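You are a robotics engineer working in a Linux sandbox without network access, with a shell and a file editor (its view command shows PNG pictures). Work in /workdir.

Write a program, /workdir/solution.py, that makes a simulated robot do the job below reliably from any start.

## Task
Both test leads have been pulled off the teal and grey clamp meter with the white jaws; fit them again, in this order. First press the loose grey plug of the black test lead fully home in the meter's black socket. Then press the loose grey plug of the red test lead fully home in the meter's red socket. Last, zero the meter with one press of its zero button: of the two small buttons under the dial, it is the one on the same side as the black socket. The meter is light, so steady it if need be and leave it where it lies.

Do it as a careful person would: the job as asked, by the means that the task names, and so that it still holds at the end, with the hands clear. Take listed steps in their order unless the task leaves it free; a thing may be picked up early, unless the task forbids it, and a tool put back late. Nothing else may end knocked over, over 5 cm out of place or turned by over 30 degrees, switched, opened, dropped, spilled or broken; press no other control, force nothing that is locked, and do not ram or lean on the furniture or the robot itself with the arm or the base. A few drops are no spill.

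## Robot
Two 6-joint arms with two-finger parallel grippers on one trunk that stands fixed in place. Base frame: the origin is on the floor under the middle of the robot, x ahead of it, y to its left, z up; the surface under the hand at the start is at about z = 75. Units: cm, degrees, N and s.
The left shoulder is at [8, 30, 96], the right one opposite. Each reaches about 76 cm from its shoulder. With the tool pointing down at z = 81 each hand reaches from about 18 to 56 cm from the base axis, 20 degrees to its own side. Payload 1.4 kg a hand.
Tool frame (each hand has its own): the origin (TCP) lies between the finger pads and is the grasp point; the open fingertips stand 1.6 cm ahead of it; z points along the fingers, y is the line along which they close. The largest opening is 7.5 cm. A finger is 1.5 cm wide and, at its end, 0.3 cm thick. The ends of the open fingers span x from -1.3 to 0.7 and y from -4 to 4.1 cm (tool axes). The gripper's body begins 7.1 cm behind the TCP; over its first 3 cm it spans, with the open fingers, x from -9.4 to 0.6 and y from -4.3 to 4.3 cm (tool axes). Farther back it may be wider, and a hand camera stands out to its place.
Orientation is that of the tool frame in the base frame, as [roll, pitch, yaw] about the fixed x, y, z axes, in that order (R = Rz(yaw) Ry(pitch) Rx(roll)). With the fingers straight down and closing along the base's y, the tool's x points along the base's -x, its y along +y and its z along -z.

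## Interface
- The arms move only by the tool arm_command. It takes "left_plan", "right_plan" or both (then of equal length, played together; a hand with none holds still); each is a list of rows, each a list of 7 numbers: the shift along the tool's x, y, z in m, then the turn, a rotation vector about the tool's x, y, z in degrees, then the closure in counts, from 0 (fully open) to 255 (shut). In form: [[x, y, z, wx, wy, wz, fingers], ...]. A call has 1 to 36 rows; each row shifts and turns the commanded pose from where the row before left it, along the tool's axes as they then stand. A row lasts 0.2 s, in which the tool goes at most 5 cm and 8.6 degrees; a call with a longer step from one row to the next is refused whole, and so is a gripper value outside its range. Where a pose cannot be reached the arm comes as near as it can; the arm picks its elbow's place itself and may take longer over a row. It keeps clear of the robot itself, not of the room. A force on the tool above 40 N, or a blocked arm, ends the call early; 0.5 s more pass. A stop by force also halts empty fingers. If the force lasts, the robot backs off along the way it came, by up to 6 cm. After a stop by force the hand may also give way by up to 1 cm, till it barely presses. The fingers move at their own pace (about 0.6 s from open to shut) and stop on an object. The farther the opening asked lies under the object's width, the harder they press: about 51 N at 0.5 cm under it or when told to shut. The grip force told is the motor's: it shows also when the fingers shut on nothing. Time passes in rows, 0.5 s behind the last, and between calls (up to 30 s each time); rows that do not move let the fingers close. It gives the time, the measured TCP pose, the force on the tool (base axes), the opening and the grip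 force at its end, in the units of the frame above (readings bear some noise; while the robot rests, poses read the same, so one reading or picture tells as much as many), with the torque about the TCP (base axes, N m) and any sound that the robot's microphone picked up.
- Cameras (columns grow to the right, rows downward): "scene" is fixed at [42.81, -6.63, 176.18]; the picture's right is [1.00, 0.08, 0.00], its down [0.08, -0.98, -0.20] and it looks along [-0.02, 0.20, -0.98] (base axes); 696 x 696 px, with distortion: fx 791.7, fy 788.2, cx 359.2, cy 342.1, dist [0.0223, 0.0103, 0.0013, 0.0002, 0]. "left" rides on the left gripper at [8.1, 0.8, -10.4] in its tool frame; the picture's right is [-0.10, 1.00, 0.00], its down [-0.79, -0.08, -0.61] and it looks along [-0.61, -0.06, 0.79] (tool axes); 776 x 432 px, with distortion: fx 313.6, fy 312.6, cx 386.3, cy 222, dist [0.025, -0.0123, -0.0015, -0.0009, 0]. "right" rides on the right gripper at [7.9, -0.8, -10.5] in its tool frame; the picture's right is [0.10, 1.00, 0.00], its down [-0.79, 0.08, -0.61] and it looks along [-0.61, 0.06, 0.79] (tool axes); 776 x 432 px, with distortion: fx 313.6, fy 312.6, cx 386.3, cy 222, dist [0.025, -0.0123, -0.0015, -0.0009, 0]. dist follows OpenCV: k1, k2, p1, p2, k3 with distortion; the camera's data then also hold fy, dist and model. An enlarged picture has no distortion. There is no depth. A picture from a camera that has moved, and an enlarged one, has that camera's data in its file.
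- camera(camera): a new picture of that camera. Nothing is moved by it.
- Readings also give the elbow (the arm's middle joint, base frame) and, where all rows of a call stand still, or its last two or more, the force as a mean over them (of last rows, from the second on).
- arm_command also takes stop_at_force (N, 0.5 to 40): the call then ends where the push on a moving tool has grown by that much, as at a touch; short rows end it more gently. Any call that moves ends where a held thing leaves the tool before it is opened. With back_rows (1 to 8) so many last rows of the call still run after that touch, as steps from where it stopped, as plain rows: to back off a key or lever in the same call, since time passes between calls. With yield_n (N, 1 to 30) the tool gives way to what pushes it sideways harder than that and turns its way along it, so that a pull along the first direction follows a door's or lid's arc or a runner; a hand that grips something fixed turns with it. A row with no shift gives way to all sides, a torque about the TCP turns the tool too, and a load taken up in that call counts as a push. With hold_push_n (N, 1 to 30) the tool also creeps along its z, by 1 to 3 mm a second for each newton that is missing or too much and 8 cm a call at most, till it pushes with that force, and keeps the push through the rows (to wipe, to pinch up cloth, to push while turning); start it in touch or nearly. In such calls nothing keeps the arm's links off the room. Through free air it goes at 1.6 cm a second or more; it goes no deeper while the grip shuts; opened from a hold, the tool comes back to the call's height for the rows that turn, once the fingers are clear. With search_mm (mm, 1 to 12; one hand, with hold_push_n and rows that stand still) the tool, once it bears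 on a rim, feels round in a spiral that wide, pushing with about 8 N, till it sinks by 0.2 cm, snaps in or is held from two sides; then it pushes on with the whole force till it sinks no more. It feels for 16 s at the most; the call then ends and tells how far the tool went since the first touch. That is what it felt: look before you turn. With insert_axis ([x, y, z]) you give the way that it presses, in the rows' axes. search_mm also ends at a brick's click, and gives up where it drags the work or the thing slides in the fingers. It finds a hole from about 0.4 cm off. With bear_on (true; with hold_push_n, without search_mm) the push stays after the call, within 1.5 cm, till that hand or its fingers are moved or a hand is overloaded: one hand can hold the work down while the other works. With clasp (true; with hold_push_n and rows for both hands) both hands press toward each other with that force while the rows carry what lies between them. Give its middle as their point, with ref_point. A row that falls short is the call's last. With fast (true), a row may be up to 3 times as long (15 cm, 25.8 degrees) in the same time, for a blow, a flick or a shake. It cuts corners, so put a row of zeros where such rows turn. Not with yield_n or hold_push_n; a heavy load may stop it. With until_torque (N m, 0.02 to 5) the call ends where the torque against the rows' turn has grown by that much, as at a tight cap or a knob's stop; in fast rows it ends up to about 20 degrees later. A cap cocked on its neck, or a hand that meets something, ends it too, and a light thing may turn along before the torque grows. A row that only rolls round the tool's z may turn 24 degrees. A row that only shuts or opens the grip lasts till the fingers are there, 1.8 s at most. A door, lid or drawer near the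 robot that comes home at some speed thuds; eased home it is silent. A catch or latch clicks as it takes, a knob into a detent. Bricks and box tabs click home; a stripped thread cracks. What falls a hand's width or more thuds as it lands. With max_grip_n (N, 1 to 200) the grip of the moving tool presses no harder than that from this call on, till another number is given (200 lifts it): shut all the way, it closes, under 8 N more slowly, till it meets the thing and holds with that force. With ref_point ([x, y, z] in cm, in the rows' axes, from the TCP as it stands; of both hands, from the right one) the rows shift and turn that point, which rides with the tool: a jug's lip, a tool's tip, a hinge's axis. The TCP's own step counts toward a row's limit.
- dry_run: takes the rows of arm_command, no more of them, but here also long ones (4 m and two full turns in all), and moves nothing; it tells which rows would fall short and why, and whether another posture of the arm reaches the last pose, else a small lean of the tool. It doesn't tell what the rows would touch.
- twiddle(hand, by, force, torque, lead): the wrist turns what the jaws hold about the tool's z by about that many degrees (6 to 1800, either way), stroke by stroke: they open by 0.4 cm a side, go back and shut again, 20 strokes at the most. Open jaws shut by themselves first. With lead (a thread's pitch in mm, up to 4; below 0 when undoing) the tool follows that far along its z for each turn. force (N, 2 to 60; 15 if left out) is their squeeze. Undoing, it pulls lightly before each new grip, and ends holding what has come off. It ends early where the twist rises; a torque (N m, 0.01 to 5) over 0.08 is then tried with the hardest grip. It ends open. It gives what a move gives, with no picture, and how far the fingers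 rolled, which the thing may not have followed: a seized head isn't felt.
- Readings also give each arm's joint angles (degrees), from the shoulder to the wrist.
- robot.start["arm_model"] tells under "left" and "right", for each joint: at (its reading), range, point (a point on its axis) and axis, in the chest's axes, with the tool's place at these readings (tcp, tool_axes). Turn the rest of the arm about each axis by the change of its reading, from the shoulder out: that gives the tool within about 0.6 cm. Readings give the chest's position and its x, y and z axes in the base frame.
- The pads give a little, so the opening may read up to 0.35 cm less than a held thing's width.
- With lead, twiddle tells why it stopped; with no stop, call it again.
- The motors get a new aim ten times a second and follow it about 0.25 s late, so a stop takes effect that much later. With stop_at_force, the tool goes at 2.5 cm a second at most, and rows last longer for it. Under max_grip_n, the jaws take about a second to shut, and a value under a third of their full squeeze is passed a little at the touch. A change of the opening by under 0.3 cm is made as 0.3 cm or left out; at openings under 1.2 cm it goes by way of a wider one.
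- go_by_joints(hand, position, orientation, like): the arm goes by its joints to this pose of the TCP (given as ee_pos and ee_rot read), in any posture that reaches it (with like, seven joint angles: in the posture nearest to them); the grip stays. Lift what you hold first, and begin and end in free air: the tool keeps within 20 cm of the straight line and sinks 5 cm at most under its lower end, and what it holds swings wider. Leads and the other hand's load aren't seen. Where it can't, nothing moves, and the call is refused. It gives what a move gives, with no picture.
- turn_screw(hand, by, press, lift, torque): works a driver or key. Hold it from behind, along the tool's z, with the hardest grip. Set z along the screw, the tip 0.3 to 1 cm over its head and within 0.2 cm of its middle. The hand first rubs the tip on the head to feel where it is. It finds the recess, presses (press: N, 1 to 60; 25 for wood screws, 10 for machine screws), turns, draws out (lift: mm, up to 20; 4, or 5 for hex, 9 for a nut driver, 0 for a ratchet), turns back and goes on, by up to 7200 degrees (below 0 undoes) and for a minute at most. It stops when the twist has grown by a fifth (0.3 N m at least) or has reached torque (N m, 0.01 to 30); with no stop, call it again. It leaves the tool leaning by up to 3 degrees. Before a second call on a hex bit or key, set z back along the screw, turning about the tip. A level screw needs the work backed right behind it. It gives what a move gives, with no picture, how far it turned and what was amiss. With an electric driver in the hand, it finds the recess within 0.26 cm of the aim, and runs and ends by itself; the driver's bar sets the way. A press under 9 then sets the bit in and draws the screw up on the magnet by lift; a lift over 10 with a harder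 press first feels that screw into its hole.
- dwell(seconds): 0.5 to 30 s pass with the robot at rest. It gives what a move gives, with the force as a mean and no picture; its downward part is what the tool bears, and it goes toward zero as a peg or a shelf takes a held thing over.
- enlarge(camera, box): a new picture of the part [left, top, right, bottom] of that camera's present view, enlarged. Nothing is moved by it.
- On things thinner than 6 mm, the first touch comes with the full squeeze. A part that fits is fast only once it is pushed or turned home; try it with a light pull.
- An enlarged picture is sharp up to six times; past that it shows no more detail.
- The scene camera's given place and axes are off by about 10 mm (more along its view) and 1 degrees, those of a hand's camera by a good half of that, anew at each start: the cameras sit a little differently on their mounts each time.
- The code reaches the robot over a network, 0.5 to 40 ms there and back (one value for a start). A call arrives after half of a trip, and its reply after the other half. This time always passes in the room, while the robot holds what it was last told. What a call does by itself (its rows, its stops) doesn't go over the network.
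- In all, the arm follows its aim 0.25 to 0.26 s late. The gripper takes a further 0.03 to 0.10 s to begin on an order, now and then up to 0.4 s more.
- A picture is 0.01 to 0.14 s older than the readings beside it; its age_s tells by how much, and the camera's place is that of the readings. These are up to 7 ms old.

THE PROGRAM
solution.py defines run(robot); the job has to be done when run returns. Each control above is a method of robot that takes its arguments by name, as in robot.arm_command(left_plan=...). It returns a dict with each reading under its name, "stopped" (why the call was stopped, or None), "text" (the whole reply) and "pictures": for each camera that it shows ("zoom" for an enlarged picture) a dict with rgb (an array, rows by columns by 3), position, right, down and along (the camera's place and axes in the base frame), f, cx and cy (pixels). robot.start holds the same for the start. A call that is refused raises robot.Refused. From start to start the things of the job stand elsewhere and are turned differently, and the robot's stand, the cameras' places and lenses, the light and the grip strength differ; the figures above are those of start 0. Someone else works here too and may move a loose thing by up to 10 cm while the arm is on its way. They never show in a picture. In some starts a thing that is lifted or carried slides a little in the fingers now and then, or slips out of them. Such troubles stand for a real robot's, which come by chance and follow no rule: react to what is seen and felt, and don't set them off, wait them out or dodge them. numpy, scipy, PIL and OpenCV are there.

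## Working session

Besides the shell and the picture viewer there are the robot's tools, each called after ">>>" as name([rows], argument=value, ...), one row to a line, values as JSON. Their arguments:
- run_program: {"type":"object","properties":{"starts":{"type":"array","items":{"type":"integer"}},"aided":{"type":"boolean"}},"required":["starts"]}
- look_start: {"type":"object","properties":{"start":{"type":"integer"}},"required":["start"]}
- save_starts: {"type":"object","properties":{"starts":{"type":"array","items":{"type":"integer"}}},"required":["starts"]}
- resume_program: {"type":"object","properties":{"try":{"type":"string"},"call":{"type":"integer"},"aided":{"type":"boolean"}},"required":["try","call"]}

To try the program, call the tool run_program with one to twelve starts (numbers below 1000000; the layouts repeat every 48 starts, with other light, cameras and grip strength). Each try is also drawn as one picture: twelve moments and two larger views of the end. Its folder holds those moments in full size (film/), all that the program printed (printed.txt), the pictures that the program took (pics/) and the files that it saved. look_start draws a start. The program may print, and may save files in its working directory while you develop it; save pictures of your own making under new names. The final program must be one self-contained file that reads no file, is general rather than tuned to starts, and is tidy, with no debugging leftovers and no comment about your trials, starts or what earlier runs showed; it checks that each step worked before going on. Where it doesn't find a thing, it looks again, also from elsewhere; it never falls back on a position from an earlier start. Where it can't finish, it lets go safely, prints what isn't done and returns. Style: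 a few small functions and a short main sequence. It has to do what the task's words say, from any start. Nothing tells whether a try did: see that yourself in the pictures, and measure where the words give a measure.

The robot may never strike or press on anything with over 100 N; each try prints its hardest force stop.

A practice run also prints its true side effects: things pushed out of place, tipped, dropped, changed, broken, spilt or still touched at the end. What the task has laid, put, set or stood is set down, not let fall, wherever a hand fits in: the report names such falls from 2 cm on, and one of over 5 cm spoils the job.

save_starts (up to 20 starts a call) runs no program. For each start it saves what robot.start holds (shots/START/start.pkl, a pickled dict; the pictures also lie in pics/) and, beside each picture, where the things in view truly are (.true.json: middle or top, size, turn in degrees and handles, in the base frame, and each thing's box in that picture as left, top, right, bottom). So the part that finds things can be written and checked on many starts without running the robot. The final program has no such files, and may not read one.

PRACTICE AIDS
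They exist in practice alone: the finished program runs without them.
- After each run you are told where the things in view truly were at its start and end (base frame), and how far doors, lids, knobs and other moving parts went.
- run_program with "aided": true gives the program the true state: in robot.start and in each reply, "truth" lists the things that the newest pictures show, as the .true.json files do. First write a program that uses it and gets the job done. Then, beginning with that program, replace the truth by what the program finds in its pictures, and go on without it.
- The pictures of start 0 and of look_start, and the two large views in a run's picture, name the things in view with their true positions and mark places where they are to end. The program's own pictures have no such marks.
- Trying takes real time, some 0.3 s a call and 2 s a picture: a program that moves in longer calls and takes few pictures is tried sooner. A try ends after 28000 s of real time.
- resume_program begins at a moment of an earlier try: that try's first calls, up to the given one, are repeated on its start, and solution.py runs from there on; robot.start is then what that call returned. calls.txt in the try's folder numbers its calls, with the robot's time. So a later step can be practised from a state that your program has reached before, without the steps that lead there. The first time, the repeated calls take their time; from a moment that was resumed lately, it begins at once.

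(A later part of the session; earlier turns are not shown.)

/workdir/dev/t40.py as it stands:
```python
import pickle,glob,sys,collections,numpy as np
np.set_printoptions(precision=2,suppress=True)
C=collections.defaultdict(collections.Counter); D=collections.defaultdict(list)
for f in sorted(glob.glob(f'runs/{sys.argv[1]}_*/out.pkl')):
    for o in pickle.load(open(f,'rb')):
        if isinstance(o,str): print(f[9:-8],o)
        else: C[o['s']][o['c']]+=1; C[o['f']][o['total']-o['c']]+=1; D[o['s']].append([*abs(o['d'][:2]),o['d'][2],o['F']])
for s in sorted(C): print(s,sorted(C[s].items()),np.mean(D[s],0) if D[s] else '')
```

```bash
cd /workdir; python3 dev/t40.py 029 | cut -c1-220
```

```text
start2 l h94 t10: E1 X1 N1 [sY the robot refused: r]trouble the robot refused: row 1 steps farther than a row can; nothing moved
start2 l h-94 t10: U1 N1 X1 [sY the left arm has sto] Z0 E1 [sZ the left arm has sto] U1 N1 X1 Y0 E1 X0 U1 [sY the robot refused: r]trouble the robot refused: row 1 steps farther than a row can; nothing moved
start26 l h-96 t10: Z1 N1 E1 X1 [sY the left arm has sto] U2 X1 N1 U2 Y1 E1 [sZ the left arm has sto] U2 [sZ the left arm has sto] N1 X2 Y2 E1 X1 Z2 N1 U2 E1 [sY the left arm has sto]
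start26 l h-144 t10: [sZ the left arm has sto] U2 [sX the left arm has sto] N1 E1 Y2 [sX the left arm has sto] E1 Y2 U2 N1 [sZ the left arm has sto] N1 X2 Y1 Z1 E1 [sU the left arm has sto] [sY the left arm has sto] [sX 
start3 r h90 t31: [sU the robot refused: r]trouble the robot refused: row 1 steps farther than a row can; nothing moved
start3 r h79 t24: E1 [sU the robot refused: r]trouble the robot refused: row 1 steps farther than a row can; nothing moved
start9 l h-62 t52: [sZ the left arm has sto] [sY the left arm has sto] N1 [sU the left arm has sto] [sX the left arm has sto] E1 [sU the left arm has sto] N1 [sX the left arm has sto] E1 [sY the left arm has sto] [sZ the
start9 r h51 t45: [sX the right arm has st] E1 N1 [sZ the right arm has st] [sY the right arm has st] [sU the right arm has st] N1 [sU the right arm has st] [sY the right arm has st] E1 [sX the right arm has st] [sZ the 
f4 [(0, 68)] 
near [(1, 1)] [0.   0.01 0.12 2.7 ]
sE [(1, 19)] [0.05 0.06 0.07 1.75]
sN [(1, 18)] [0.1  0.1  0.07 2.06]
sU [(1, 3), (2, 7)] [ 0.14  0.22 -0.11 14.81]
sX [(0, 1), (1, 6), (2, 2)] [ 0.29  0.1  -0.12 11.91]
sY [(0, 1), (1, 2), (2, 3)] [ 0.18  0.23 -0.13 17.6 ]
sZ [(0, 1), (1, 2), (2, 2)] [ 0.23  0.24 -0.07 12.58]
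```

```bash
cd /workdir; wc -l dev/p*.py dev/hook.py; cat dev/build.sh dev/lim.sh dev/s.sh; cat dev/p1_geom.py dev/p2_shapes.py
```

```text
   94 dev/p1_geom.py
   55 dev/p2_shapes.py
  417 dev/p3_vision.py
  247 dev/p4_arm.py
  333 dev/p5_plan.py
  386 dev/p6_job.py
   68 dev/hook.py
 1600 total
cd /workdir; cat dev/p[1-6]_*.py > /tmp/final.py; if [ "$1" = final ]; then cp /tmp/final.py solution.py; else cat /tmp/final.py dev/hook.py $1 > solution.py; fi; python3 -c "exec(open('solution.py').read())" && wc -l solution.py
# build with a sim-time limit
cd /workdir; sh dev/build.sh >/dev/null; sed -i "s/globals().get('_LIMIT',[0-9]*)/$1/" solution.py; grep -c "_LIMIT=$1" solution.py
# summary of a run's log
for d in "$@"; do echo "== $d"; grep -E '^ *[0-9]+ +[0-9.]+ [A-Z]|  text|File|Error' runs/$d/log.txt | grep -v -E 'MOUNT|text stops so far|text stopped in|HEARD snap|REHEARSE True|DONE|BEGIN zero|TAP' | sed -E 's/  */ /g; s/z\[[^]]*\] (h-?[0-9]+ )(\[.*)?/\1/; s/anchor \[[^]]*\] //; s/free inf //; s/lacks -inf //; s/spots [0-9]+//; s/Starting this step again/AGAIN/; s/^ ?([0-9]+) [0-9.]+ /\1 /' | awk '{if($2=="PRESS"||$2=="TAKEN"||$2=="INSERT"||$2=="HEARD"||$2=="CARRY"||$2=="END"||$2=="BEGIN"){printf " | %s",$0}else printf "\n%s",$0}END{print ""}' | cut -c1-${W:-260} | head -${N:-40}; done
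"""Fits both test leads to the clamp meter, black before red, and then presses its zero button."""
from itertools import product
from typing import Callable, NamedTuple

import cv2
import numpy as np
from scipy.optimize import least_squares, nnls
from scipy.spatial.transform import Rotation

X, Y, Z = np.eye(3)
inv, norm = np.linalg.inv, np.linalg.norm


class Trouble(Exception):
    """A step did not work this time."""


def need(value, trouble):
    if value is None or isinstance(value, (bool, np.bool_)) and not value:
        raise Trouble(trouble)
    return value


# ---------------------------------------------------------------- geometry (cm, degrees; poses may come in stacks)

def unit(v):
    return v / norm(v, axis=-1, keepdims=True)


def turn(vector):
    return Rotation.from_rotvec(np.reshape(vector, (-1, 3)), degrees=True).as_matrix().reshape(*np.shape(vector), 3)


def spin(degrees, axis):
    return turn(np.multiply.outer(degrees, axis))


def turn_of(R):
    return Rotation.from_matrix(R).as_rotvec(degrees=True)


def frame(origin=(0, 0, 0), R=np.eye(3)):
    T = np.zeros((*np.broadcast_shapes(np.shape(origin)[:-1], R.shape[:-2]), 4, 4))
    T[..., :3, :3], T[..., :3, 3], T[..., 3, 3] = R, origin, 1
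    return T


def apply(T, points):
    origin = T[..., :3, 3] if np.ndim(points) == 1 else T[..., None, :3, 3]
    return np.asarray(points, float) @ T[..., :3, :3].swapaxes(-1, -2) + origin


def shifted(T, by):
    return frame(T[..., :3, 3] + by, T[..., :3, :3])


def angle(a, b):
    return np.degrees(np.arccos(np.clip((unit(a) * unit(b)).sum(-1), -1, 1)))


def degrees_between(A, B):
    return np.degrees(np.arccos(np.clip(((A * B)[..., :3, :3].sum((-1, -2)) - 1) / 2, -1, 1)))


def bearing(v):
    return np.degrees(np.arctan2(v[..., 1], v[..., 0]))


def ramp(value, zero, one):
    return np.clip((value - zero) / (one - zero), 0, 1)


def grid(*axes):
    """Every combination of the values, one array for each axis."""
    return np.array(list(product(*axes)), float).T


def balls(points, radius=0.0):
    return np.concatenate([points, np.broadcast_to(radius, points.shape[:-1])[..., None]], -1)


def clearance(things, solids):
    """The gap between balls and solids, which are boxes with rounded edges: pose, lowest corner, highest corner, radius."""
    gaps = np.full(things.shape[:-2], np.inf)
    for pose, low, high, radius in solids:
        local = apply(inv(pose), things[..., :3])
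        beyond = np.maximum(low - local, local - high)
        gaps = np.minimum(gaps, (norm(np.maximum(beyond, 0), axis=-1) + np.minimum(beyond.max(-1), 0) - things[..., 3]).min(-1) - radius)
    return gaps


def apart(a, b):
    a, b = a[..., :, None, :], b[..., None, :, :]
    return (norm(a[..., :3] - b[..., :3], axis=-1) - a[..., 3] - b[..., 3]).min((-1, -2))


# ---------------------------------------------------------------- shapes, as sets of convex parts

def rings(profile, axis=Z, origin=(0, 0, 0)):
    """A turned part from (place along the axis, radius) pairs."""
    a = np.linspace(0, 2 * np.pi, 32, endpoint=False)[:, None]
    circle = np.cos(a) * Y + np.sin(a) * np.cross(axis, Y)
    return np.vstack([origin + s * axis + r * circle for s, r in profile])


def block(xs, ys, zs):
    return np.array(list(product(xs, ys, zs)), float)


def plug_parts(height, tail_height, neck, length):
    """Origin under the barrel, z up the barrel, x along the tail."""
    up = tail_height * Z
    return {"barrel": rings([(0, 0.35), (0.2, 0.55), (height - 0.229, 0.55), (height - 0.023, 0.416)]),
            "cap": rings([(height - 0.023, 0.416), (height, 0.416)]),
            "neck": rings([(0, 0.513), (neck, 0.513), (neck + 0.218, 0.394)], X, up),
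            "tail": rings([(neck + 0.218, 0.394), (length, 0.295)], X, up),
            "lead": rings([(length, 0.18), (length + 0.7, 0.18)], X, up)}


def finger_parts(gap):
    """Both fingers in the tool frame: the slim end of each, and its thick root."""
    def section(side, z, front, thickness):
        pad, rear = gap / 2 + 0.015 * (1.45 - z), -0.57 - 0.79 * (1.45 - z)
        return [(front, side * pad, z), (front, side * (pad + thickness), z), (rear, side * pad, z), (rear, side * (pad + 0.3), z)]

    parts = {}
    for side in (-1, 1):
        kink = section(side, -1.264, 0.705, 0.726)
        parts["end", side] = np.array(section(side, 1.45, 0.69, 0.288) + kink)
        parts["root", side] = np.array(kink + section(side, -3.15, 0.79, 1.392))
    return parts


TABLE = 75.0
PLUG_SIZES = {"black": (2.903, 2.38, 1.613, 3.24), "red": (1.591, 1.061, 2.066, 4.105)}
BODY = ("barrel", "neck", "tail")
PLUGS = {colour: plug_parts(*sizes) for colour, sizes in PLUG_SIZES.items()}

# The meter's origin is on its face between the sockets, with x toward the jaws and z out of the face.
SOCKETS = {"black": 0.99 * Y, "red": -1.21 * Y}
SEATED = 0.2
ZERO = np.array([3.5, 1.1, 0.146])
METER = {**{colour: rings([(0, 0.54), (0.08, 0.54)], Z, place) for colour, place in SOCKETS.items()},
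         "zero": block((3.15, 3.85), (0.305, 1.895), (0, 0.146)),
         "hold": block((3.15, 3.85), (-1.895, -0.305), (0, 0.146)),
         "dial": rings([(0, 1.627), (0.55, 1.627)], Z, 6.5 * X),
         "bezel": block((9.96, 13.05), (-2.4, 2.4), (0, 0.05)),
         "screen": block((10.3, 12.705), (-2.056, 2.056), (0.05,)),
         "panel": np.vstack([block((x,), (-y, y), (-0.155, 0)) for x, y in ((-1.26, 2.16), (4.09, 2.487), (13.5, 2.62))])}
```

```bash
cd /workdir; cat dev/p3_vision.py
```

```text
# ---------------------------------------------------------------- pictures

def wood_pixels(log):
    warm, green = log[..., 0] - log[..., 2], log[..., 1] - (log[..., 0] + log[..., 2]) / 2
    return (warm > 0.12) & (warm < 0.75) & (abs(green) < 0.12) & (log[..., 1] > 4.3), warm, green


def colour_cast(picture):
    """Gains that give the bench's wood the same hue in every camera."""
    wood, warm, green = wood_pixels(np.log(picture["rgb"] + 8.0))
    warm, green = np.median(warm[wood]) - 0.29, np.median(green[wood]) - 0.02
    return np.exp([-warm / 2, -green, warm / 2])


class View:
    """An enlarged picture, colour-balanced, with its pinhole camera, the outlines of what hides things, and parts that ride on them."""

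    def __init__(self, picture, cast, fix):
        self.axes = np.array([picture["right"], picture["down"], picture["along"]]) @ fix[:3, :3].T
        self.position = apply(fix, picture["position"])
        self.f, self.centre = picture["f"], np.array([picture["cx"], picture["cy"]])
        rgb = cv2.GaussianBlur(((picture["rgb"] + 8.0) * cast).astype(np.float32), (0, 0), 0.8)
        wood = wood_pixels(np.log(rgb[::3, ::3]))[0]
        self.rgb = rgb / (np.median(rgb[::3, ::3, 1][wood]) if wood.mean() > 0.05 else 170)
        self.size = np.array(rgb.shape[1::-1])
        self.hidden, self.riders = [], []

    def project(self, points):
        p = (points - self.position) @ self.axes.T
        return self.f * p[..., :2] / np.maximum(p[..., 2:], 0.5) + self.centre

    def scale(self, point):
        """Pixels per cm at a point."""
        return self.f / max((point - self.position) @ self.axes[2], 0.5)

    def on_level(self, pixel, height):
        ray = np.append((pixel - self.centre) / self.f, 1) @ self.axes
        return self.position + ray * (height - self.position[2]) / min(ray[2], -0.05)

    def sample(self, pixels):
        pixels = pixels.astype(np.float32)
        return cv2.remap(self.rgb, pixels[..., 0], pixels[..., 1], cv2.INTER_LINEAR, borderMode=cv2.BORDER_REPLICATE)

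    def hull(self, pose, part):
        """Outline of a convex part: its vertex numbers and their pixels."""
        pixels = self.project(apply(pose, part))
        order = cv2.convexHull(pixels.astype(np.float32), returnPoints=False)[:, 0]
        return order, pixels[order]

    def planes(self):
        planes = colours(self.rgb)
        for plane, polygon in product(planes.values(), self.hidden):
            cv2.fillConvexPoly(plane, np.round(polygon).astype(np.int32), 0)
        return planes


def colours(rgb):
    """How much each pixel looks grey, red, dark, teal and wooden, from 0 to 1."""
    r, g, b = np.moveaxis(np.log(rgb), -1, 0)
    warm, green = r - b, g - (r + b) / 2
    plain = ramp(warm, 0.12, 0.0) * ramp(warm, -0.75, -0.55) * ramp(abs(green), 0.16, 0.10)
    return {"grey": plain * ramp(g, -1.25, -0.9),
            "red": ramp(r - g, 0.25, 0.45),
            "black": ramp(np.maximum(r, g), -0.55, -0.95) * ramp(g - r, 0.55, 0.35),
            "teal": ramp(g - r, 0.3, 0.55) * ramp(b - g, 0.4, 0.25),
            "wood": ramp(warm, 0.05, 0.17) * ramp(r - g, 0.4, 0.28) * ramp(g, -0.9, -0.6)}


def outside(polygon, pixels):
    """Signed distance of pixels from a convex polygon, positive outside."""
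    edges = np.roll(polygon, -1, 0) - polygon
    normals = edges[:, ::-1] * [1, -1] / (norm(edges, axis=1)[:, None] + 1e-9)
    return (pixels @ normals.T - (polygon * normals).sum(1)).max(1)


def outline(view, pose, parts, name, step, covers=()):
    """Samples along the visible outline of one part: model points and outward normals in the picture."""
    order, polygon = view.hull(pose, parts[name])
    edges = np.roll(polygon, -1, 0) - polygon
    lengths = norm(edges, axis=1)
    ends = np.cumsum(lengths)
    scale = view.scale(apply(pose, parts[name].mean(0)))
    along = np.arange(step * scale / 2, ends[-1], step * scale)[:2000]
    k = np.searchsorted(ends, along)
    share = (1 - (ends[k] - along) / lengths[k])[:, None]
    points = parts[name][order[k]] * (1 - share) + parts[name][np.roll(order, -1)[k]] * share
    pixels = view.project(apply(pose, points))
    seen = ((pixels > 4) & (pixels < view.size - 5)).all(1)
    for cover in covers:
        seen &= outside(view.hull(pose, parts[cover])[1], pixels) > 0.02 * scale
    for cover in view.hidden + [view.hull(pose, part)[1] for part in view.riders]:
        seen &= outside(cover, pixels) > 0.06 * scale
    return points[seen], (edges[k][:, ::-1] * [1, -1] / lengths[k, None])[seen]


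def find_edges(view, pixels, normals, reach, rate):
    """Along each normal, the offset of the best edge within reach, and how good it is."""
    offsets = np.arange(-np.ceil(reach) - 4, np.ceil(reach) + 5)
    strip = view.sample(pixels[:, None] + offsets[:, None] * normals[:, None])
    inner, outer = strip[:, :-6], strip[:, 6:]
    slope = norm(strip[:, 4:-2] - strip[:, 2:-4], axis=-1)
    peak = np.zeros(slope.shape, bool)
    peak[:, 1:-1] = (slope[:, 1:-1] >= slope[:, :-2]) & (slope[:, 1:-1] > slope[:, 2:])
    worth = peak * rate(inner, outer) * slope / (slope + 0.12)
    k = (worth * np.exp(-0.5 * (offsets[3:-3] / reach) ** 2)).argmax(1).clip(1, slope.shape[1] - 2)
    rows = np.arange(len(k))
    before, at, after = slope[rows, k - 1], slope[rows, k], slope[rows, k + 1]
    return offsets[3:-3][k] + np.clip((after - before) / (4 * at - 2 * before - 2 * after + 1e-6), -0.5, 0.5), worth[rows, k]


def match(view, pose, model, reach):
    """Model outline points, their normals, the edges found for them and the weights of these."""
    found = []
    for points, normals, rate in model(view, pose):
        if len(points):
            pixels = view.project(apply(pose, points))
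            offsets, worth = find_edges(view, pixels, normals, reach, rate)
            found.append((points, normals, pixels + offsets[:, None] * normals, ramp(worth, 0.05, 0.3)))
    return [np.concatenate(column) for column in zip(*found)] if found else None


REACHES, LOOSE = (0.5, 0.4, 0.3, 0.2, 0.1, 0.05, 0.03), (3, 3, 3, 30, 30, 30)


def fit(view, pose, model, reaches, slack=LOOSE, prior=None):
    """Pull a model onto the picture's edges; gives the pose, the share of its outline found, and the count."""
    prior = pose if prior is None else prior
    scale = view.scale(pose[:3, 3])
    for reach in reaches:
        reach = max(reach * scale, 2.5)
        found = match(view, pose, model, reach)
        if found is None or found[3].sum() < 8:
            return pose, 0.0, 0
        points, normals, edges, weights = found

        def moved(step):
            return pose @ frame(step[:3], turn(step[3:]))

        def misses(T):
            return ((view.project(apply(T, points)) - edges) * normals).sum(1)

        def residuals(step):
            T = moved(step)
            drift = inv(prior) @ T
            miss = misses(T) / max(reach / 5, 0.6)
            return np.concatenate([np.sqrt(weights * np.log1p(miss ** 2)) * np.sign(miss),
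                                   np.append(drift[:3, 3], turn_of(drift[:3, :3])) / slack])

        pose = moved(least_squares(residuals, np.zeros(6), method="lm", x_scale=[1, 1, 1, 20, 20, 20], max_nfev=60).x)
    good = weights * (abs(misses(pose)) < max(1.2, 0.02 * scale))
    return pose, good.mean(), good.sum()


def contrast(channels, sign):
    """Rates edges that get brighter (sign 1) or darker (sign -1) toward the outside."""
    def rate(inner, outer):
        return ramp(sign * np.log(outer[..., channels].mean(-1) / inner[..., channels].mean(-1)), 0.05, 0.3)
    return rate


def plug_model(colour, shaded=False):
    parts = PLUGS[colour]

    def body_edge(inner, outer):
        within, beyond = colours(inner), colours(outer)
        return np.maximum(within["grey"] * (1 - 0.5 * beyond["grey"]), shaded * within["black"] * (1 - beyond["black"]) * contrast([0, 1, 2], 1)(inner, outer))

    def cap_edge(inner, outer):
        return contrast([1], 1)(inner, outer) * (1 - 0.7 * colours(inner)["grey"] * colours(outer)["grey"] * ramp(inner[..., 1], 0.5, 0.8))

    def model(view, pose):
        for name in BODY:
            yield *outline(view, pose, parts, name, 0.07, [n for n in parts if n != name]), body_edge
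        if angle(pose[:3, 2], view.position - apply(pose, parts["cap"].mean(0))) < 82:
            yield *outline(view, pose, parts, "cap", 0.06), cap_edge
    return model


def meter_model(view, pose):
    def on_panel(inner, outer):
        return contrast([1, 2], 1)(inner, outer) * colours(outer)["grey"]

    def panel_edge(inner, outer):
        return colours(inner)["grey"] * contrast([0], -1)(inner, outer) * ramp(np.log(outer[..., 1] / outer[..., 0]), 0.1, 0.3)

    for name in ("black", "red", "zero", "hold"):
        yield *outline(view, pose, METER, name, 0.08, ["dial"]), on_panel
    yield *outline(view, pose, METER, "dial", 0.3), on_panel
    yield *outline(view, pose, METER, "bezel", 0.3, ["dial"]), on_panel
    yield *outline(view, pose, METER, "screen", 0.3, ["dial"]), contrast([1], -1)
    points, normals = outline(view, pose, METER, "panel", 0.15, ["dial", "zero", "hold"])
    keep = (points[:, 0] < 9.5) & ((points[:, 0] > -0.9) | (abs(points[:, 1]) < 1.8))
    yield points[keep], normals[keep], panel_edge


def finger_model(gap):
    parts = finger_parts(gap)

    def edge(inner, outer):
        return np.maximum(contrast([0], 1)(inner, outer), contrast([2], 1)(inner, outer)) * ramp(inner.max(-1), 0.75, 0.55)

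    def model(view, pose):
        for name in parts:
            points, normals = outline(view, pose, parts, name, 0.06, [n for n in parts if n != name])
            keep = points[:, 2] > -1.6
            yield points[keep], normals[keep], edge
    return model


def stencils(polygons, size):
    """A function that draws the mask of some of these convex outlines."""
    def mask(*names, grow=0):
        drawn = np.zeros(size, np.uint8)
        for name in names:
            cv2.fillConvexPoly(drawn, cv2.convexHull(np.round(polygons[name] * 16).astype(np.int32)), 1, shift=4)
        return cv2.dilate(drawn, np.ones((3, 3), np.uint8), iterations=round(grow)).astype(np.float32)
    return mask


def spread(mask, least=1):
    return mask / max(mask.sum(), least)


def peaks(area, pattern, apart):
    """Slide a pattern over an area; gives the score and the place of the two best matches."""
    scores = cv2.matchTemplate(area.astype(np.float32), np.dstack(list(pattern.values())).astype(np.float32), cv2.TM_CCORR)
    for _ in range(2):
        _, score, _, spot = cv2.minMaxLoc(scores)
        yield score, np.array(spot)
        cv2.circle(scores, spot, int(apart), -1, -1)


def plug_search(colour):
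    def search(view, place, turns, radius):
        """For each attitude, the best scores and poses within radius of place, by the colours of the plug and around it."""
        density = 8 if radius < 8 else 5.6
        k, reach, half = density / view.scale(place), int(radius * density), int(5.5 * density)
        corner, planes = np.round((view.project(place) + 0.5) * k - 0.5) - reach, view.planes()
        area = cv2.resize(np.dstack([planes[name] for name in ("grey", "wood", colour)]), None, fx=k, fy=k, interpolation=cv2.INTER_AREA)
        area = cv2.warpAffine(area, np.column_stack([np.eye(2), half - corner]), (2 * (reach + half) + 1,) * 2)
        for R in turns:
            mask = stencils({name: (view.project(place + part @ R.T) - view.project(place)) * k + half for name, part in PLUGS[colour].items()}, (2 * half + 1,) * 2)
            cap = mask("cap") * (angle(R[:, 2], view.position - place) < 82)
            body, lead = spread(mask(*BODY) * (1 - cap)), mask("lead") * (1 - mask(*BODY))
            around = spread(mask(*BODY, grow=0.4 * density) * (1 - mask(*PLUGS[colour])))
            pattern = {"grey": 0.7 * body - 0.5 * around, "wood": 0.5 * around - 0.4 * body,
                       colour: 0.3 * spread(cap, density ** 2 / 5) + 0.3 * spread(lead, density ** 2 / 8) - 0.5 * body}
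            for score, spot in peaks(area, pattern, 3 * density):
                yield score, frame(view.on_level((corner + spot + 0.5) / k - 0.5, place[2]), R)
    return search


def detail(image):
    return cv2.GaussianBlur(image, (0, 0), 0.8) - cv2.GaussianBlur(image, (0, 0), 2.5)


def meter_search(view, place, turns, radius):
    """For each attitude and height, the best scores and poses within radius of place, by the picture as it falls on the face's plane."""
    density, corner, size = 5, np.array([-2.4, -3.2]), (33, 82)
    mask = stencils({name: (part[:, :2] - corner) * density for name, part in dict(METER, case=block((-2.2, 12), (-3, 3), (0,))).items()}, size)
    dark = mask("black", "zero", "hold", "dial")
    face, marks = spread(mask("panel") * (1 - dark) * (1 - mask("red", "bezel"))), detail(1.5 * mask("screen") - mask("bezel") - dark)
    pattern = {"grey": 0.4 * face - 0.2 * spread(dark), "teal": 0.4 * spread(mask("case") * (1 - mask("panel"))) - 0.4 * face,
               "red": 0.3 * spread(mask("red")) - 0.3 * face, "black": 0.15 * spread(mask("black")) + 0.15 * spread(mask("dial")) - 0.3 * face,
               "light": 0.7 * marks / abs(marks).sum()}
    planes = dict(view.planes(), light=np.log(view.rgb.max(-1)))
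    planes = [cv2.blur(planes[name], (int(view.scale(place) / 8 + 1),) * 2) for name in pattern]
    reach, distance = int(radius * density), norm(view.position - place)
    lattice = np.dstack(np.meshgrid(np.arange(-reach, size[1] + reach), np.arange(-reach, size[0] + reach), 0)) / density + [*corner, 0]
    for R, level in product(turns, range(-int(60 / distance), int(60 / distance) + 1)):
        pose = frame(place + level * distance / 20 * Z, R)
        pixels = view.project(apply(pose, lattice)).astype(np.float32)
        *area, light = (cv2.remap(plane, pixels, None, cv2.INTER_LINEAR) for plane in planes)
        for score, spot in peaks(np.dstack([*area, np.clip(detail(light) / 0.1, -1, 1)]), pattern, 3 * density):
            yield score, pose @ frame(np.append(spot - reach, 0) / density)


def likeliest(found):
    return [pose for _, pose in sorted(found, key=lambda pair: -pair[0])]


def attitudes(yaws, rolls=(0,), pitches=(0,)):
    yaw, roll, pitch = grid(yaws, rolls, pitches)
    return spin(yaw, Z) @ spin(pitch, Y) @ spin(roll, X)


class Thing(NamedTuple):
    """How a thing is recognised: a coarse colour pattern finds it, an outline model gives its pose if the least share of it shows."""
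    name: str
    search: Callable
    attitudes: list
    model: Callable
    corners: np.ndarray
    height: float
    least: float


RESTING, HANGING = attitudes(range(0, 360, 15), range(-80, 81, 20)), attitudes(range(0, 360, 15), range(-60, 61, 30), (30, 55, 80))
THE_METER = Thing("meter", meter_search, [attitudes(range(0, 360, 5))], meter_model, block((-1.5, 7), (-2.5, 2.5), (0,)), TABLE + 3.1, 0.5)
THE_PLUG = {colour: Thing(colour, plug_search(colour), [RESTING, HANGING], plug_model(colour),
                          np.vstack([parts["barrel"][::4], parts["tail"][::4]]), TABLE, 0.6) for colour, parts in PLUGS.items()}
LEAD_STEP = 0.7


def best_fit(view, model, guesses, reaches=REACHES, **options):
    return max((fit(view, guess, model, reaches, **options) for guess in guesses), key=lambda result: result[1] * result[2])


def wears_colour(view, colour, plug):
    """Whether the cap and the lead of a plug have this colour."""
    parts = PLUGS[colour]
    spots = np.vstack([0.5 * (parts[name] + parts[name].mean(0))[::8] for name in ("cap", "lead")])
    return (colours(view.sample(view.project(apply(plug, spots))[None]))["red"].mean() > 0.3) == (colour == "red")


def trace_lead(view, colour, plug):
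    """Follow a lead from its plug for as long as it shows; gives its points and how clearly each one shows."""
    r, g, _ = np.moveaxis(np.log(view.rgb), -1, 0)
    plane = (r - g if colour == "red" else -np.maximum(r, g) - colours(view.rgb)["teal"]).astype(np.float32)
    neck, end = view.project(apply(plug, block((0, PLUG_SIZES[colour][3]), (0,), (PLUG_SIZES[colour][1],))))
    paths, headings, scores = np.array([[[*end, 1]]]), np.radians([bearing(end - neck)]), np.zeros(1)
    best, bends, scale = (0, paths[0]), np.radians(np.arange(-24, 25, 6)), view.scale(plug[:3, 3])
    for _ in range(60):
        parents, bend = np.repeat(np.arange(len(scores)), len(bends)), np.tile(bends, len(scores))
        headings = headings[parents] + bend
        ahead = np.column_stack([np.cos(headings), np.sin(headings)]) * scale
        tips = paths[parents, -1, :2] + LEAD_STEP * ahead
        across = (tips[:, None] + np.array([[-0.45], [0], [0.45]]) * (ahead[:, None, ::-1] * [1, -1])).astype(np.float32)
        left, middle, right = cv2.remap(plane, across[..., 0], across[..., 1], cv2.INTER_LINEAR, borderMode=cv2.BORDER_REPLICATE).T
        marks = np.column_stack([tips, ramp(middle - np.maximum(left, right), 0.05, 0.45)])
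        scores = scores[parents] + marks[:, 2] - 0.35 - 2 * bend ** 2
        order = np.argsort(-scores)
        cells = np.round(np.column_stack([tips / scale / 0.15, headings / 0.2]))[order]
        keep = order[np.sort(np.unique(cells, axis=0, return_index=True)[1])[:150]]
        paths, headings, scores = np.concatenate([paths[parents[keep]], marks[keep, None]], 1), headings[keep], scores[keep]
        best = max(best, (scores[0], paths[0]), key=lambda pair: pair[0])
    return np.array([view.on_level(mark[:2], TABLE + 1.2) for mark in best[1]]), best[1][:, 2]


def bare_spots(view):
    """Places on the bench with nothing thicker than a lead around them."""
    places = block(np.arange(24, 56, 2), np.arange(-30, 31, 2), (TABLE,))
    scale = view.scale(places.mean(0))
    wood = cv2.blur(colours(view.rgb)["wood"], (int(1.5 * scale),) * 2) > 0.45
    room = cv2.distanceTransform(wood.astype(np.uint8), cv2.DIST_L2, 5) / scale
    columns, rows = np.clip(view.project(places), 0, view.size - 1).astype(int).T
    return places[room[rows, columns] >= min(5.5, room[rows, columns].max() - 1)]


class Link:
    """The robot's controls, with a record of what its microphone has picked up."""

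    def __init__(self, robot):
        self.robot, self.start, self.sounds = robot, robot.start, ""

    def call(self, control, **arguments):
        try:
            reply = getattr(self.robot, control)(**arguments)
        except self.robot.Refused as refusal:
            raise Trouble(f"the robot refused: {refusal}")
        self.sounds += " " + str(reply.get("heard") or "")
        return reply


class Camera:
    """A camera that takes enlarged pictures of given places and finds things in them."""

    def __init__(self, link, name):
        picture = link.start["pictures"][name]
        self.link, self.name, self.cast = link, name, colour_cast(picture)
        self.size, self.f, self.centre = np.array(picture["rgb"].shape[1::-1]), picture["f"], np.array([picture["cx"], picture["cy"]])
        self.told = frame(picture["position"], np.array([picture["right"], picture["down"], picture["along"]]).T)
        self.fix, self.hidden = np.eye(4), []

    def look(self, points, margin, covers=(), riders=()):
        local = apply(inv(self.fix @ self.told), points)
        depth = np.maximum(local[:, 2:], 3)
        pixels, margin = self.f * local[:, :2] / depth + self.centre, margin * self.f / np.median(depth)
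        low, high = pixels.min(0) - margin, pixels.max(0) + margin
        half = self.size / 2 * np.clip(((high - low) / self.size).max(), 1 / 6, 1)
        middle = np.clip((low + high) / 2, half, self.size - half)
        reply = self.link.call("enlarge", camera=self.name, box=[int(round(v)) for v in (*(middle - half), *(middle + half))])
        view = View(reply["pictures"]["zoom"], self.cast, self.fix)
        view.hidden, view.riders = [view.hull(np.eye(4), part)[1] for part in (*self.hidden, *covers)], riders
        return view

    def recognise(self, thing, guess, radius, covers=(), riders=(), turns=()):
        """The thing's pose if it lies within radius of the guess, turned about as guessed or as in turns; else None."""
        view = self.look(apply(guess, thing.corners), radius, covers, riders)
        nods, yaws = grid((-7, 0, 7), range(-12, 13, 4))
        found = likeliest(thing.search(view, guess[:3, 3], [*spin(nods, view.axes[0]) @ guess[:3, :3] @ spin(yaws, Z), *turns], radius))[:5]
        pose, share, count = best_fit(view, thing.model, [guess, frame(found[0][:3, 3], guess[:3, :3])] + found)
        return pose if share > thing.least and count > 40 and (thing is THE_METER or wears_colour(view, thing.name, pose)) else None

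    def follow(self, thing, guess, covers=(), riders=()):
        """The pose of a thing that is known to within a few millimetres, or None; if much is hidden, it is looked for all around first."""
        view = self.look(apply(guess, thing.corners), 0.8, covers, riders)
        for reaches, slack in (REACHES, LOOSE), (REACHES[2:], (0.3, 0.3, 0.3, 3, 3, 3)):
            pose, share, count = best_fit(view, thing.model, [guess], reaches, slack=slack)
            if share > thing.least + 0.1 and count > 40:
                return pose
        found = self.recognise(thing, guess, 4, covers, riders)
        return pose if found is None and share > 0.4 and count > 30 else found

    def hunt(self, thing, xs, ys, radius, covers=(), riders=()):
        """Go over a grid of cells, then look closely at the likeliest places; gives the thing's pose or None."""
        views = [(self.look(cell + block((-radius, radius), (-radius, radius), (0,)), 3, covers), cell) for cell in block(xs, ys, (thing.height,))]
        for turns in thing.attitudes:
            tried = []
            for guess in likeliest(pair for view, cell in views for pair in thing.search(view, cell, turns[::2], radius + 0.5)):
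                if len(tried) < 6 and all(norm(guess[:3, 3] - place) > 3 for place in tried):
                    tried.append(guess[:3, 3])
                    pose = self.recognise(thing, guess, 2.5, covers, riders, () if thing is THE_METER else turns)
                    if pose is not None:
                        return pose
        return None
```

```bash
cd /workdir; cat dev/p4_arm.py
```

```text
# ---------------------------------------------------------------- the arms

SHOULDER = {"left": np.array([6.0, 30, 96]), "right": np.array([6.0, -30, 96])}
OTHER = {"left": "right", "right": "left"}
LINKS, HAND, WRIST_BEND = np.array([26.39, 25.22, 7.39]), np.array([4.4, 0, 16.72]), 13.78
LIMITS = np.array([[-120, -80, 0, -84, -80, -113], [120, 100, 150, 84, 80, 113]])
PLAY = np.array([0.7, 1.6, 1.2, 1.6, 1.4, 1.2])
STIFFNESS = np.array([1.4, 1.35, 1.35, 0.135, 0.135, 0.1])
DOWN = np.diag([-1.0, 1, -1])
TIP = np.array([0.69, 0, 1.45])
HOVER = 6.0
TRUNK = [(np.eye(4), (-50, -60, 0), (18, 60, 86.2), 0)] + [(frame(place), -96 * Z, 0 * Z, 8) for place in SHOULDER.values()]


def tool(origin, heading, tilt=0.0, roll=0.0):
    """A pose with the fingers down, leaning by tilt toward heading, that is, away from the hand's camera."""
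    return frame(origin, spin(heading, Z) @ spin(tilt, -Y) @ spin(roll, X) @ DOWN)


def heading_of(T):
    return bearing(np.cross(T[..., :3, 1], Z))


def joints_of(side, T):
    """Swing, shoulder, elbow, and the wrist's pitch, yaw and roll for a tool pose; the elbow is 0 if out of reach."""
    upper, fore, short = LINKS
    wrist = apply(T, -HAND) - SHOULDER[side]
    R = spin(bearing(wrist), -Z) @ T[..., :3, :3]
    pitch, yaw = np.arctan2(R[..., 0, 2], R[..., 2, 2]) % (2 * np.pi), np.arcsin(np.clip(R[..., 1, 2], -1, 1))
    out, up = norm(wrist[..., :2], axis=-1) - 2 - short * np.sin(pitch), wrist[..., 2] - short * np.cos(pitch)
    elbow = np.arccos(np.clip((out ** 2 + up ** 2 - upper ** 2 - fore ** 2) / (2 * upper * fore), -1, 1))
    shoulder = np.arctan2(out, up) - np.arctan2(fore * np.sin(elbow), upper + fore * np.cos(elbow))
    bend, roll = pitch - shoulder - elbow - np.radians(WRIST_BEND), np.arctan2(R[..., 1, 0], R[..., 1, 1])
    return np.stack([bearing(wrist), *np.degrees([shoulder, elbow, bend, yaw, roll])], -1)


def skeleton(side, joints):
    """The elbow and the two joints of the wrist."""
    slopes = np.cumsum(joints[..., 1:4] + WRIST_BEND * Z, -1)
    return apply(frame(SHOULDER[side], spin(joints[..., 0], Z)), np.cumsum(spin(slopes, Y) @ Z * LINKS[:, None], -2) + 2 * X)


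def pose_at(side, joints):
    R = spin(joints[..., 0], Z) @ spin(joints[..., 1:4].sum(-1) + WRIST_BEND, Y) @ spin(joints[..., 4], -X) @ spin(joints[..., 5], Z)
    return frame(skeleton(side, joints)[..., 2, :] + R @ HAND, R)


def levers(side, T, point):
    """How a point of the tool moves for a degree of each joint."""
    joints = joints_of(side, T)
    return 10 * (apply(pose_at(side, joints + 0.1 * np.eye(6)), point) - apply(pose_at(side, joints), point))


def trunk_room(T):
    return clearance(balls(apply(T, [(7.8, 0, -11), (-3.9, 0, -6.4), (-1.6, 0, -1.1)]), (1.5, 5.2, 2.6)), TRUNK)


def leeway(side, T):
    """Degrees to the nearest joint limit, or their like to full stretch and to the trunk; the camera meets the forearm before the wrist's own limit."""
    q = joints_of(side, T)
    stretch = 178 * (0.997 - np.cos(np.radians(q[..., 2] / 2)))
    return np.min([np.minimum(q - LIMITS[0], LIMITS[1] - q).min(-1), stretch, 72 + abs(q[..., 5]) / 4 - q[..., 3], 3 * trunk_room(T) - 3], 0)


def roomy_shift(side, T, shift):
    """This shift of the tool, with as much of a shift aside as the joints ask."""
    asides = block((-1, -0.5, 0, 0.5, 1), (-1, -0.5, 0, 0.5, 1), (0,)) * 0.7 * norm(shift)
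    return shift + asides[(leeway(side, shifted(T, shift + asides)).clip(max=8) - norm(asides, axis=1)).argmax()]


def hover(side, T, height=HOVER):
    """Above a tool pose, and back from it as it leans, so that the camera has the place in sight."""
    return shifted(T, roomy_shift(side, T, height * Z - 4 * T[:3, 2] * [1, 1, 0]))


def between(A, B, share):
    step = turn_of(A[:3, :3].T @ B[:3, :3])
    return frame(A[:3, 3] + np.multiply.outer(share, B[:3, 3] - A[:3, 3]), A[:3, :3] @ spin(share, step))


def steps(A, B, length, rotation=6.0):
    count = max(norm(B[:3, 3] - A[:3, 3]) / length, degrees_between(A, B) / rotation, 1e-6)
    return list(between(A, B, np.linspace(0, 1, int(np.ceil(count)) + 1)[1:]))


def paced(path, length, rotation):
    """Poses along a path, evenly spaced by at most length and rotation, with a gentle start and end."""
    sizes = np.maximum(norm(np.diff(path[:, :3, 3], axis=0), axis=1) / length, degrees_between(path[1:], path[:-1]) / rotation) + 1e-6
    ends = np.cumsum([0, *sizes])
    paces = np.cumsum([0.4] + [1] * int(ends[-1]) + [0.5, 0.2])
    places = np.interp(paces * ends[-1] / paces[-1], ends, np.arange(len(ends))).clip(0, len(sizes) - 1e-9)
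    return [between(path[int(place)], path[int(place) + 1], place % 1) for place in places]


def route(side, A, B):
    """The way from one pose to another by the joints, clear of the trunk and never lower than the straight way."""
    start, end = joints_of(side, np.array([A, B]))
    shares = np.linspace(0, 1, int(abs(end - start).max() / 2) + 3)[1:-1]
    path = pose_at(side, start + shares[:, None] * (end - start))
    path[:, 2, 3] = np.maximum(path[:, 2, 3], A[2, 3] + shares * (B[2, 3] - A[2, 3]))
    path[:, 0, 3] += np.maximum(0, min(2.5, trunk_room(A), trunk_room(B)) - trunk_room(path))
    return np.array([A, *path, B])


class Arm(Camera):
    """One arm with its camera: `aim` is the commanded pose, `pose` the one that is read, `held` that of a plug in the fingers,
    and `drift` and `lean` how things lie for this arm, compared with what the scene camera shows."""

    def __init__(self, link, side):
        super().__init__(link, side)
        self.side, self.outward, self.opening = side, np.sign(SHOULDER[side][1]), 7.5
        self.mount, self.calibrated, self.senses, self.drift, self.lean = np.eye(4), False, np.ones(6), np.zeros(3), np.eye(3)
        self.way = self.colour = self.held = self.taken = self.awaited = None
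        self.aim = self.tool_pose(link.start)
        self.lens = inv(self.aim) @ self.told
        self.read(link.start)

    def tool_pose(self, reply):
        return frame(reply[self.side + "_ee_pos"], Rotation.from_euler("xyz", reply[self.side + "_ee_rot"], degrees=True).as_matrix())

    def read(self, reply):
        self.reply, self.pose, self.gap = reply, self.tool_pose(reply), reply[self.side + "_finger_gap"]
        self.told, self.fix = self.pose @ self.lens, self.pose @ self.mount @ inv(self.pose)
        self.hidden = [apply(self.pose, part) for part in finger_parts(self.gap).values()]

    def plan(self, poses):
        path, closure = np.array([self.aim, *poses]), int(np.clip(round(255 * (1 - self.opening / 7.5)), 0, 255))
        return {self.side + "_plan": [[*map(float, step[:3, 3] / 100), *map(float, turn_of(step[:3, :3])), closure] for step in inv(path[:-1]) @ path[1:]]}

    def play(self, poses, **options):
        """Run through poses, one row each."""
        need(not self.awaited or self.awaited not in self.link.sounds, "the awaited sound has come")
        for first in range(0, len(poses), 36):
            self.read(self.link.call("arm_command", **self.plan(poses[first:first + 36]), **options))
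            stopped, short = self.reply["stopped"], "short by" in self.reply["text"]
            self.aim = self.pose if stopped or short else poses[first:first + 36][-1]
            need(not stopped, f"the {self.side} arm has {stopped}")
            need(not short or norm((poses[-1] - self.pose)[:3, 3]) < 4 and degrees_between(poses[-1], self.pose) < 12, "a pose is out of reach")

    def until(self, sound, action):
        """Do something, but move no more once the sound is heard; tells whether it was."""
        self.awaited, self.link.sounds = sound, self.link.sounds.replace(sound, "")
        try:
            action()
        except Trouble:
            if sound not in self.link.sounds:
                raise
        finally:
            self.awaited = None
        return sound in self.link.sounds

    def slide(self, shift, length=1.5):
        self.play(steps(self.aim, shifted(self.aim, shift), length))

    def travel(self, goal, length=4.0):
        self.play(paced(route(self.side, self.aim, goal), length, 2 * length))
        if norm(self.aim[:3, 3] - self.pose[:3, 3]) > 3.5 or degrees_between(self.aim, self.pose) > 9:
            self.aim = self.pose

    def rise(self, shift):
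        """Go up by a shift, and by as much more as the hand has been bearing down."""
        self.slide(roomy_shift(self.side, self.aim, shift) + max(0, self.pose[2, 3] - self.aim[2, 3] - 0.5) * Z)

    def park(self):
        rest = tool((25, 45 * self.outward, 94), 35 * self.outward, 15)
        if norm(self.aim[:3, 3] - rest[:3, 3]) > 3:
            self.travel(rest)

    def settle(self, goal, way):
        """Come to rest at goal with every joint's friction taken up as for going on along way."""
        aim = self.aim @ inv(self.pose) @ goal
        joints, further = joints_of(self.side, np.array([aim, shifted(aim, way)]))
        rates = further - joints + [0.15, 0.06, 0.15, -0.06, 0, 0.5]
        self.way, self.senses = way, np.sign(rates - 0.3 * np.sign(rates[0]) * np.eye(6)[4])
        before = pose_at(self.side, joints - self.senses * PLAY)
        above = shifted(before, min(0, (self.aim - before)[:3, 3] @ way + 1) * way)
        self.play(steps(self.aim, above, 1.5) + steps(above, before, 1.5) + [before, *between(before, aim, np.array([0.4, 0.7, 0.9, 1, 1]))])

    def nudge(self, shift, length=0.5):
        """Shift the fingertips after settling, without turning any joint back."""
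        joints = joints_of(self.side, self.aim)
        trials = pose_at(self.side, joints + np.diag(self.senses))
        effects = np.hstack([apply(trials, TIP) - apply(self.aim, TIP), 0.035 * turn_of(trials[:, :3, :3] @ self.aim[:3, :3].T)])
        goal = pose_at(self.side, joints + self.senses * nnls(effects.T, np.append(shift, np.zeros(3)))[0])
        self.play(steps(self.aim, goal, length) + [goal])

    def grip(self, opening):
        self.opening = opening
        self.play([self.aim] * 3)

    def release(self):
        """Open a little, and back off the way the hand came."""
        self.colour = self.held = None
        if self.opening == 0 and self.gap > 0.2:
            self.grip(min(7.5, 1.2 * self.gap + 0.6))
        if self.way is not None:
            way, self.way, start = self.way, None, self.pose
            self.slide(-(HOVER - 1) * way, 1.0)
            for _ in range(2):
                gone = (start - self.pose)[:3, 3] @ way
                if gone < HOVER - 1:
                    self.rise((gone - HOVER) * way)

    def withdraw(self, pose):
        """Open wide and go back over an earlier pose, which sheds a lead that has wound round a finger since."""
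        self.grip(7.5)
        self.travel(shifted(pose, roomy_shift(self.side, pose, 3 * Z)))

    def press(self, point, force):
        """Bear straight down with a point of the tool, winding each joint up by as much as it gives under that force; then ease off."""
        aim, joints = joints_of(self.side, np.array([self.aim, self.pose]))
        wound = joints - force * levers(self.side, self.pose, point)[:, 2] / np.radians(100) / STIFFNESS
        self.play(list(pose_at(self.side, np.vstack([np.linspace(aim, wound, 20)[1:], [wound] * 3, np.linspace(wound, joints, 12)[1:]]))))

    def advance(self, spot, beyond):
        """Bring the fingertips on to a spot, aiming somewhat beyond it."""
        for _ in range(2):
            miss = spot - apply(self.pose, TIP)
            if miss @ self.way > 0.2:
                self.nudge(miss + beyond * self.way, 0.3)

    def tap(self, spot):
        """Press the fingertips on to a spot in small steps, and in tiny ones where they may touch, taking back at each what they have skidded."""
        for _ in range(48):
            miss = spot - apply(self.pose, TIP)
            ahead = miss @ self.way
            self.nudge(miss + (np.clip(ahead - 0.45, 0.06, 0.2) - ahead) * self.way)

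    def flinch(self):
        """Snatch the fingertips up by the shoulder alone, so that they do not scrape."""
        self.play([pose_at(self.side, joints_of(self.side, self.pose) - 7 * np.eye(6)[1])], fast=True)

    def calibrate(self):
        """Find how the camera sits on its mount from the fingertips it shows, over a few backgrounds if need be."""
        self.opening, fits = 2.6, []
        for x, y, heading in ((33, 20, -30), (30, 12, -50), (38, 10, -30), (28, 26, 0)):
            if all(share < 0.85 for share, _ in fits):
                self.travel(tool((x, y * self.outward, 91), heading * self.outward, 5))
                self.fix, self.hidden = np.eye(4), []
                view = self.look(apply(self.pose, block((-1, 0.7), (-1.3, 1.3), (-0.5, 1.45))), 1.8)
                starts = self.pose @ frame(np.array([0 * X, 0.8 * X, -0.8 * X, 0.6 * Y, -0.6 * Y]))
                pose, share, _ = best_fit(view, finger_model(self.gap), starts, (1.0, 0.8, 0.5, 0.3, 0.2, 0.1, 0.05),
                                          slack=(1, 1, 1, 0.3, 0.3, 0.3), prior=self.pose)
                fits.append((share, inv(pose) @ self.pose))
        self.mount, self.calibrated = max(fits, key=lambda pair: pair[0])[1], True
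```

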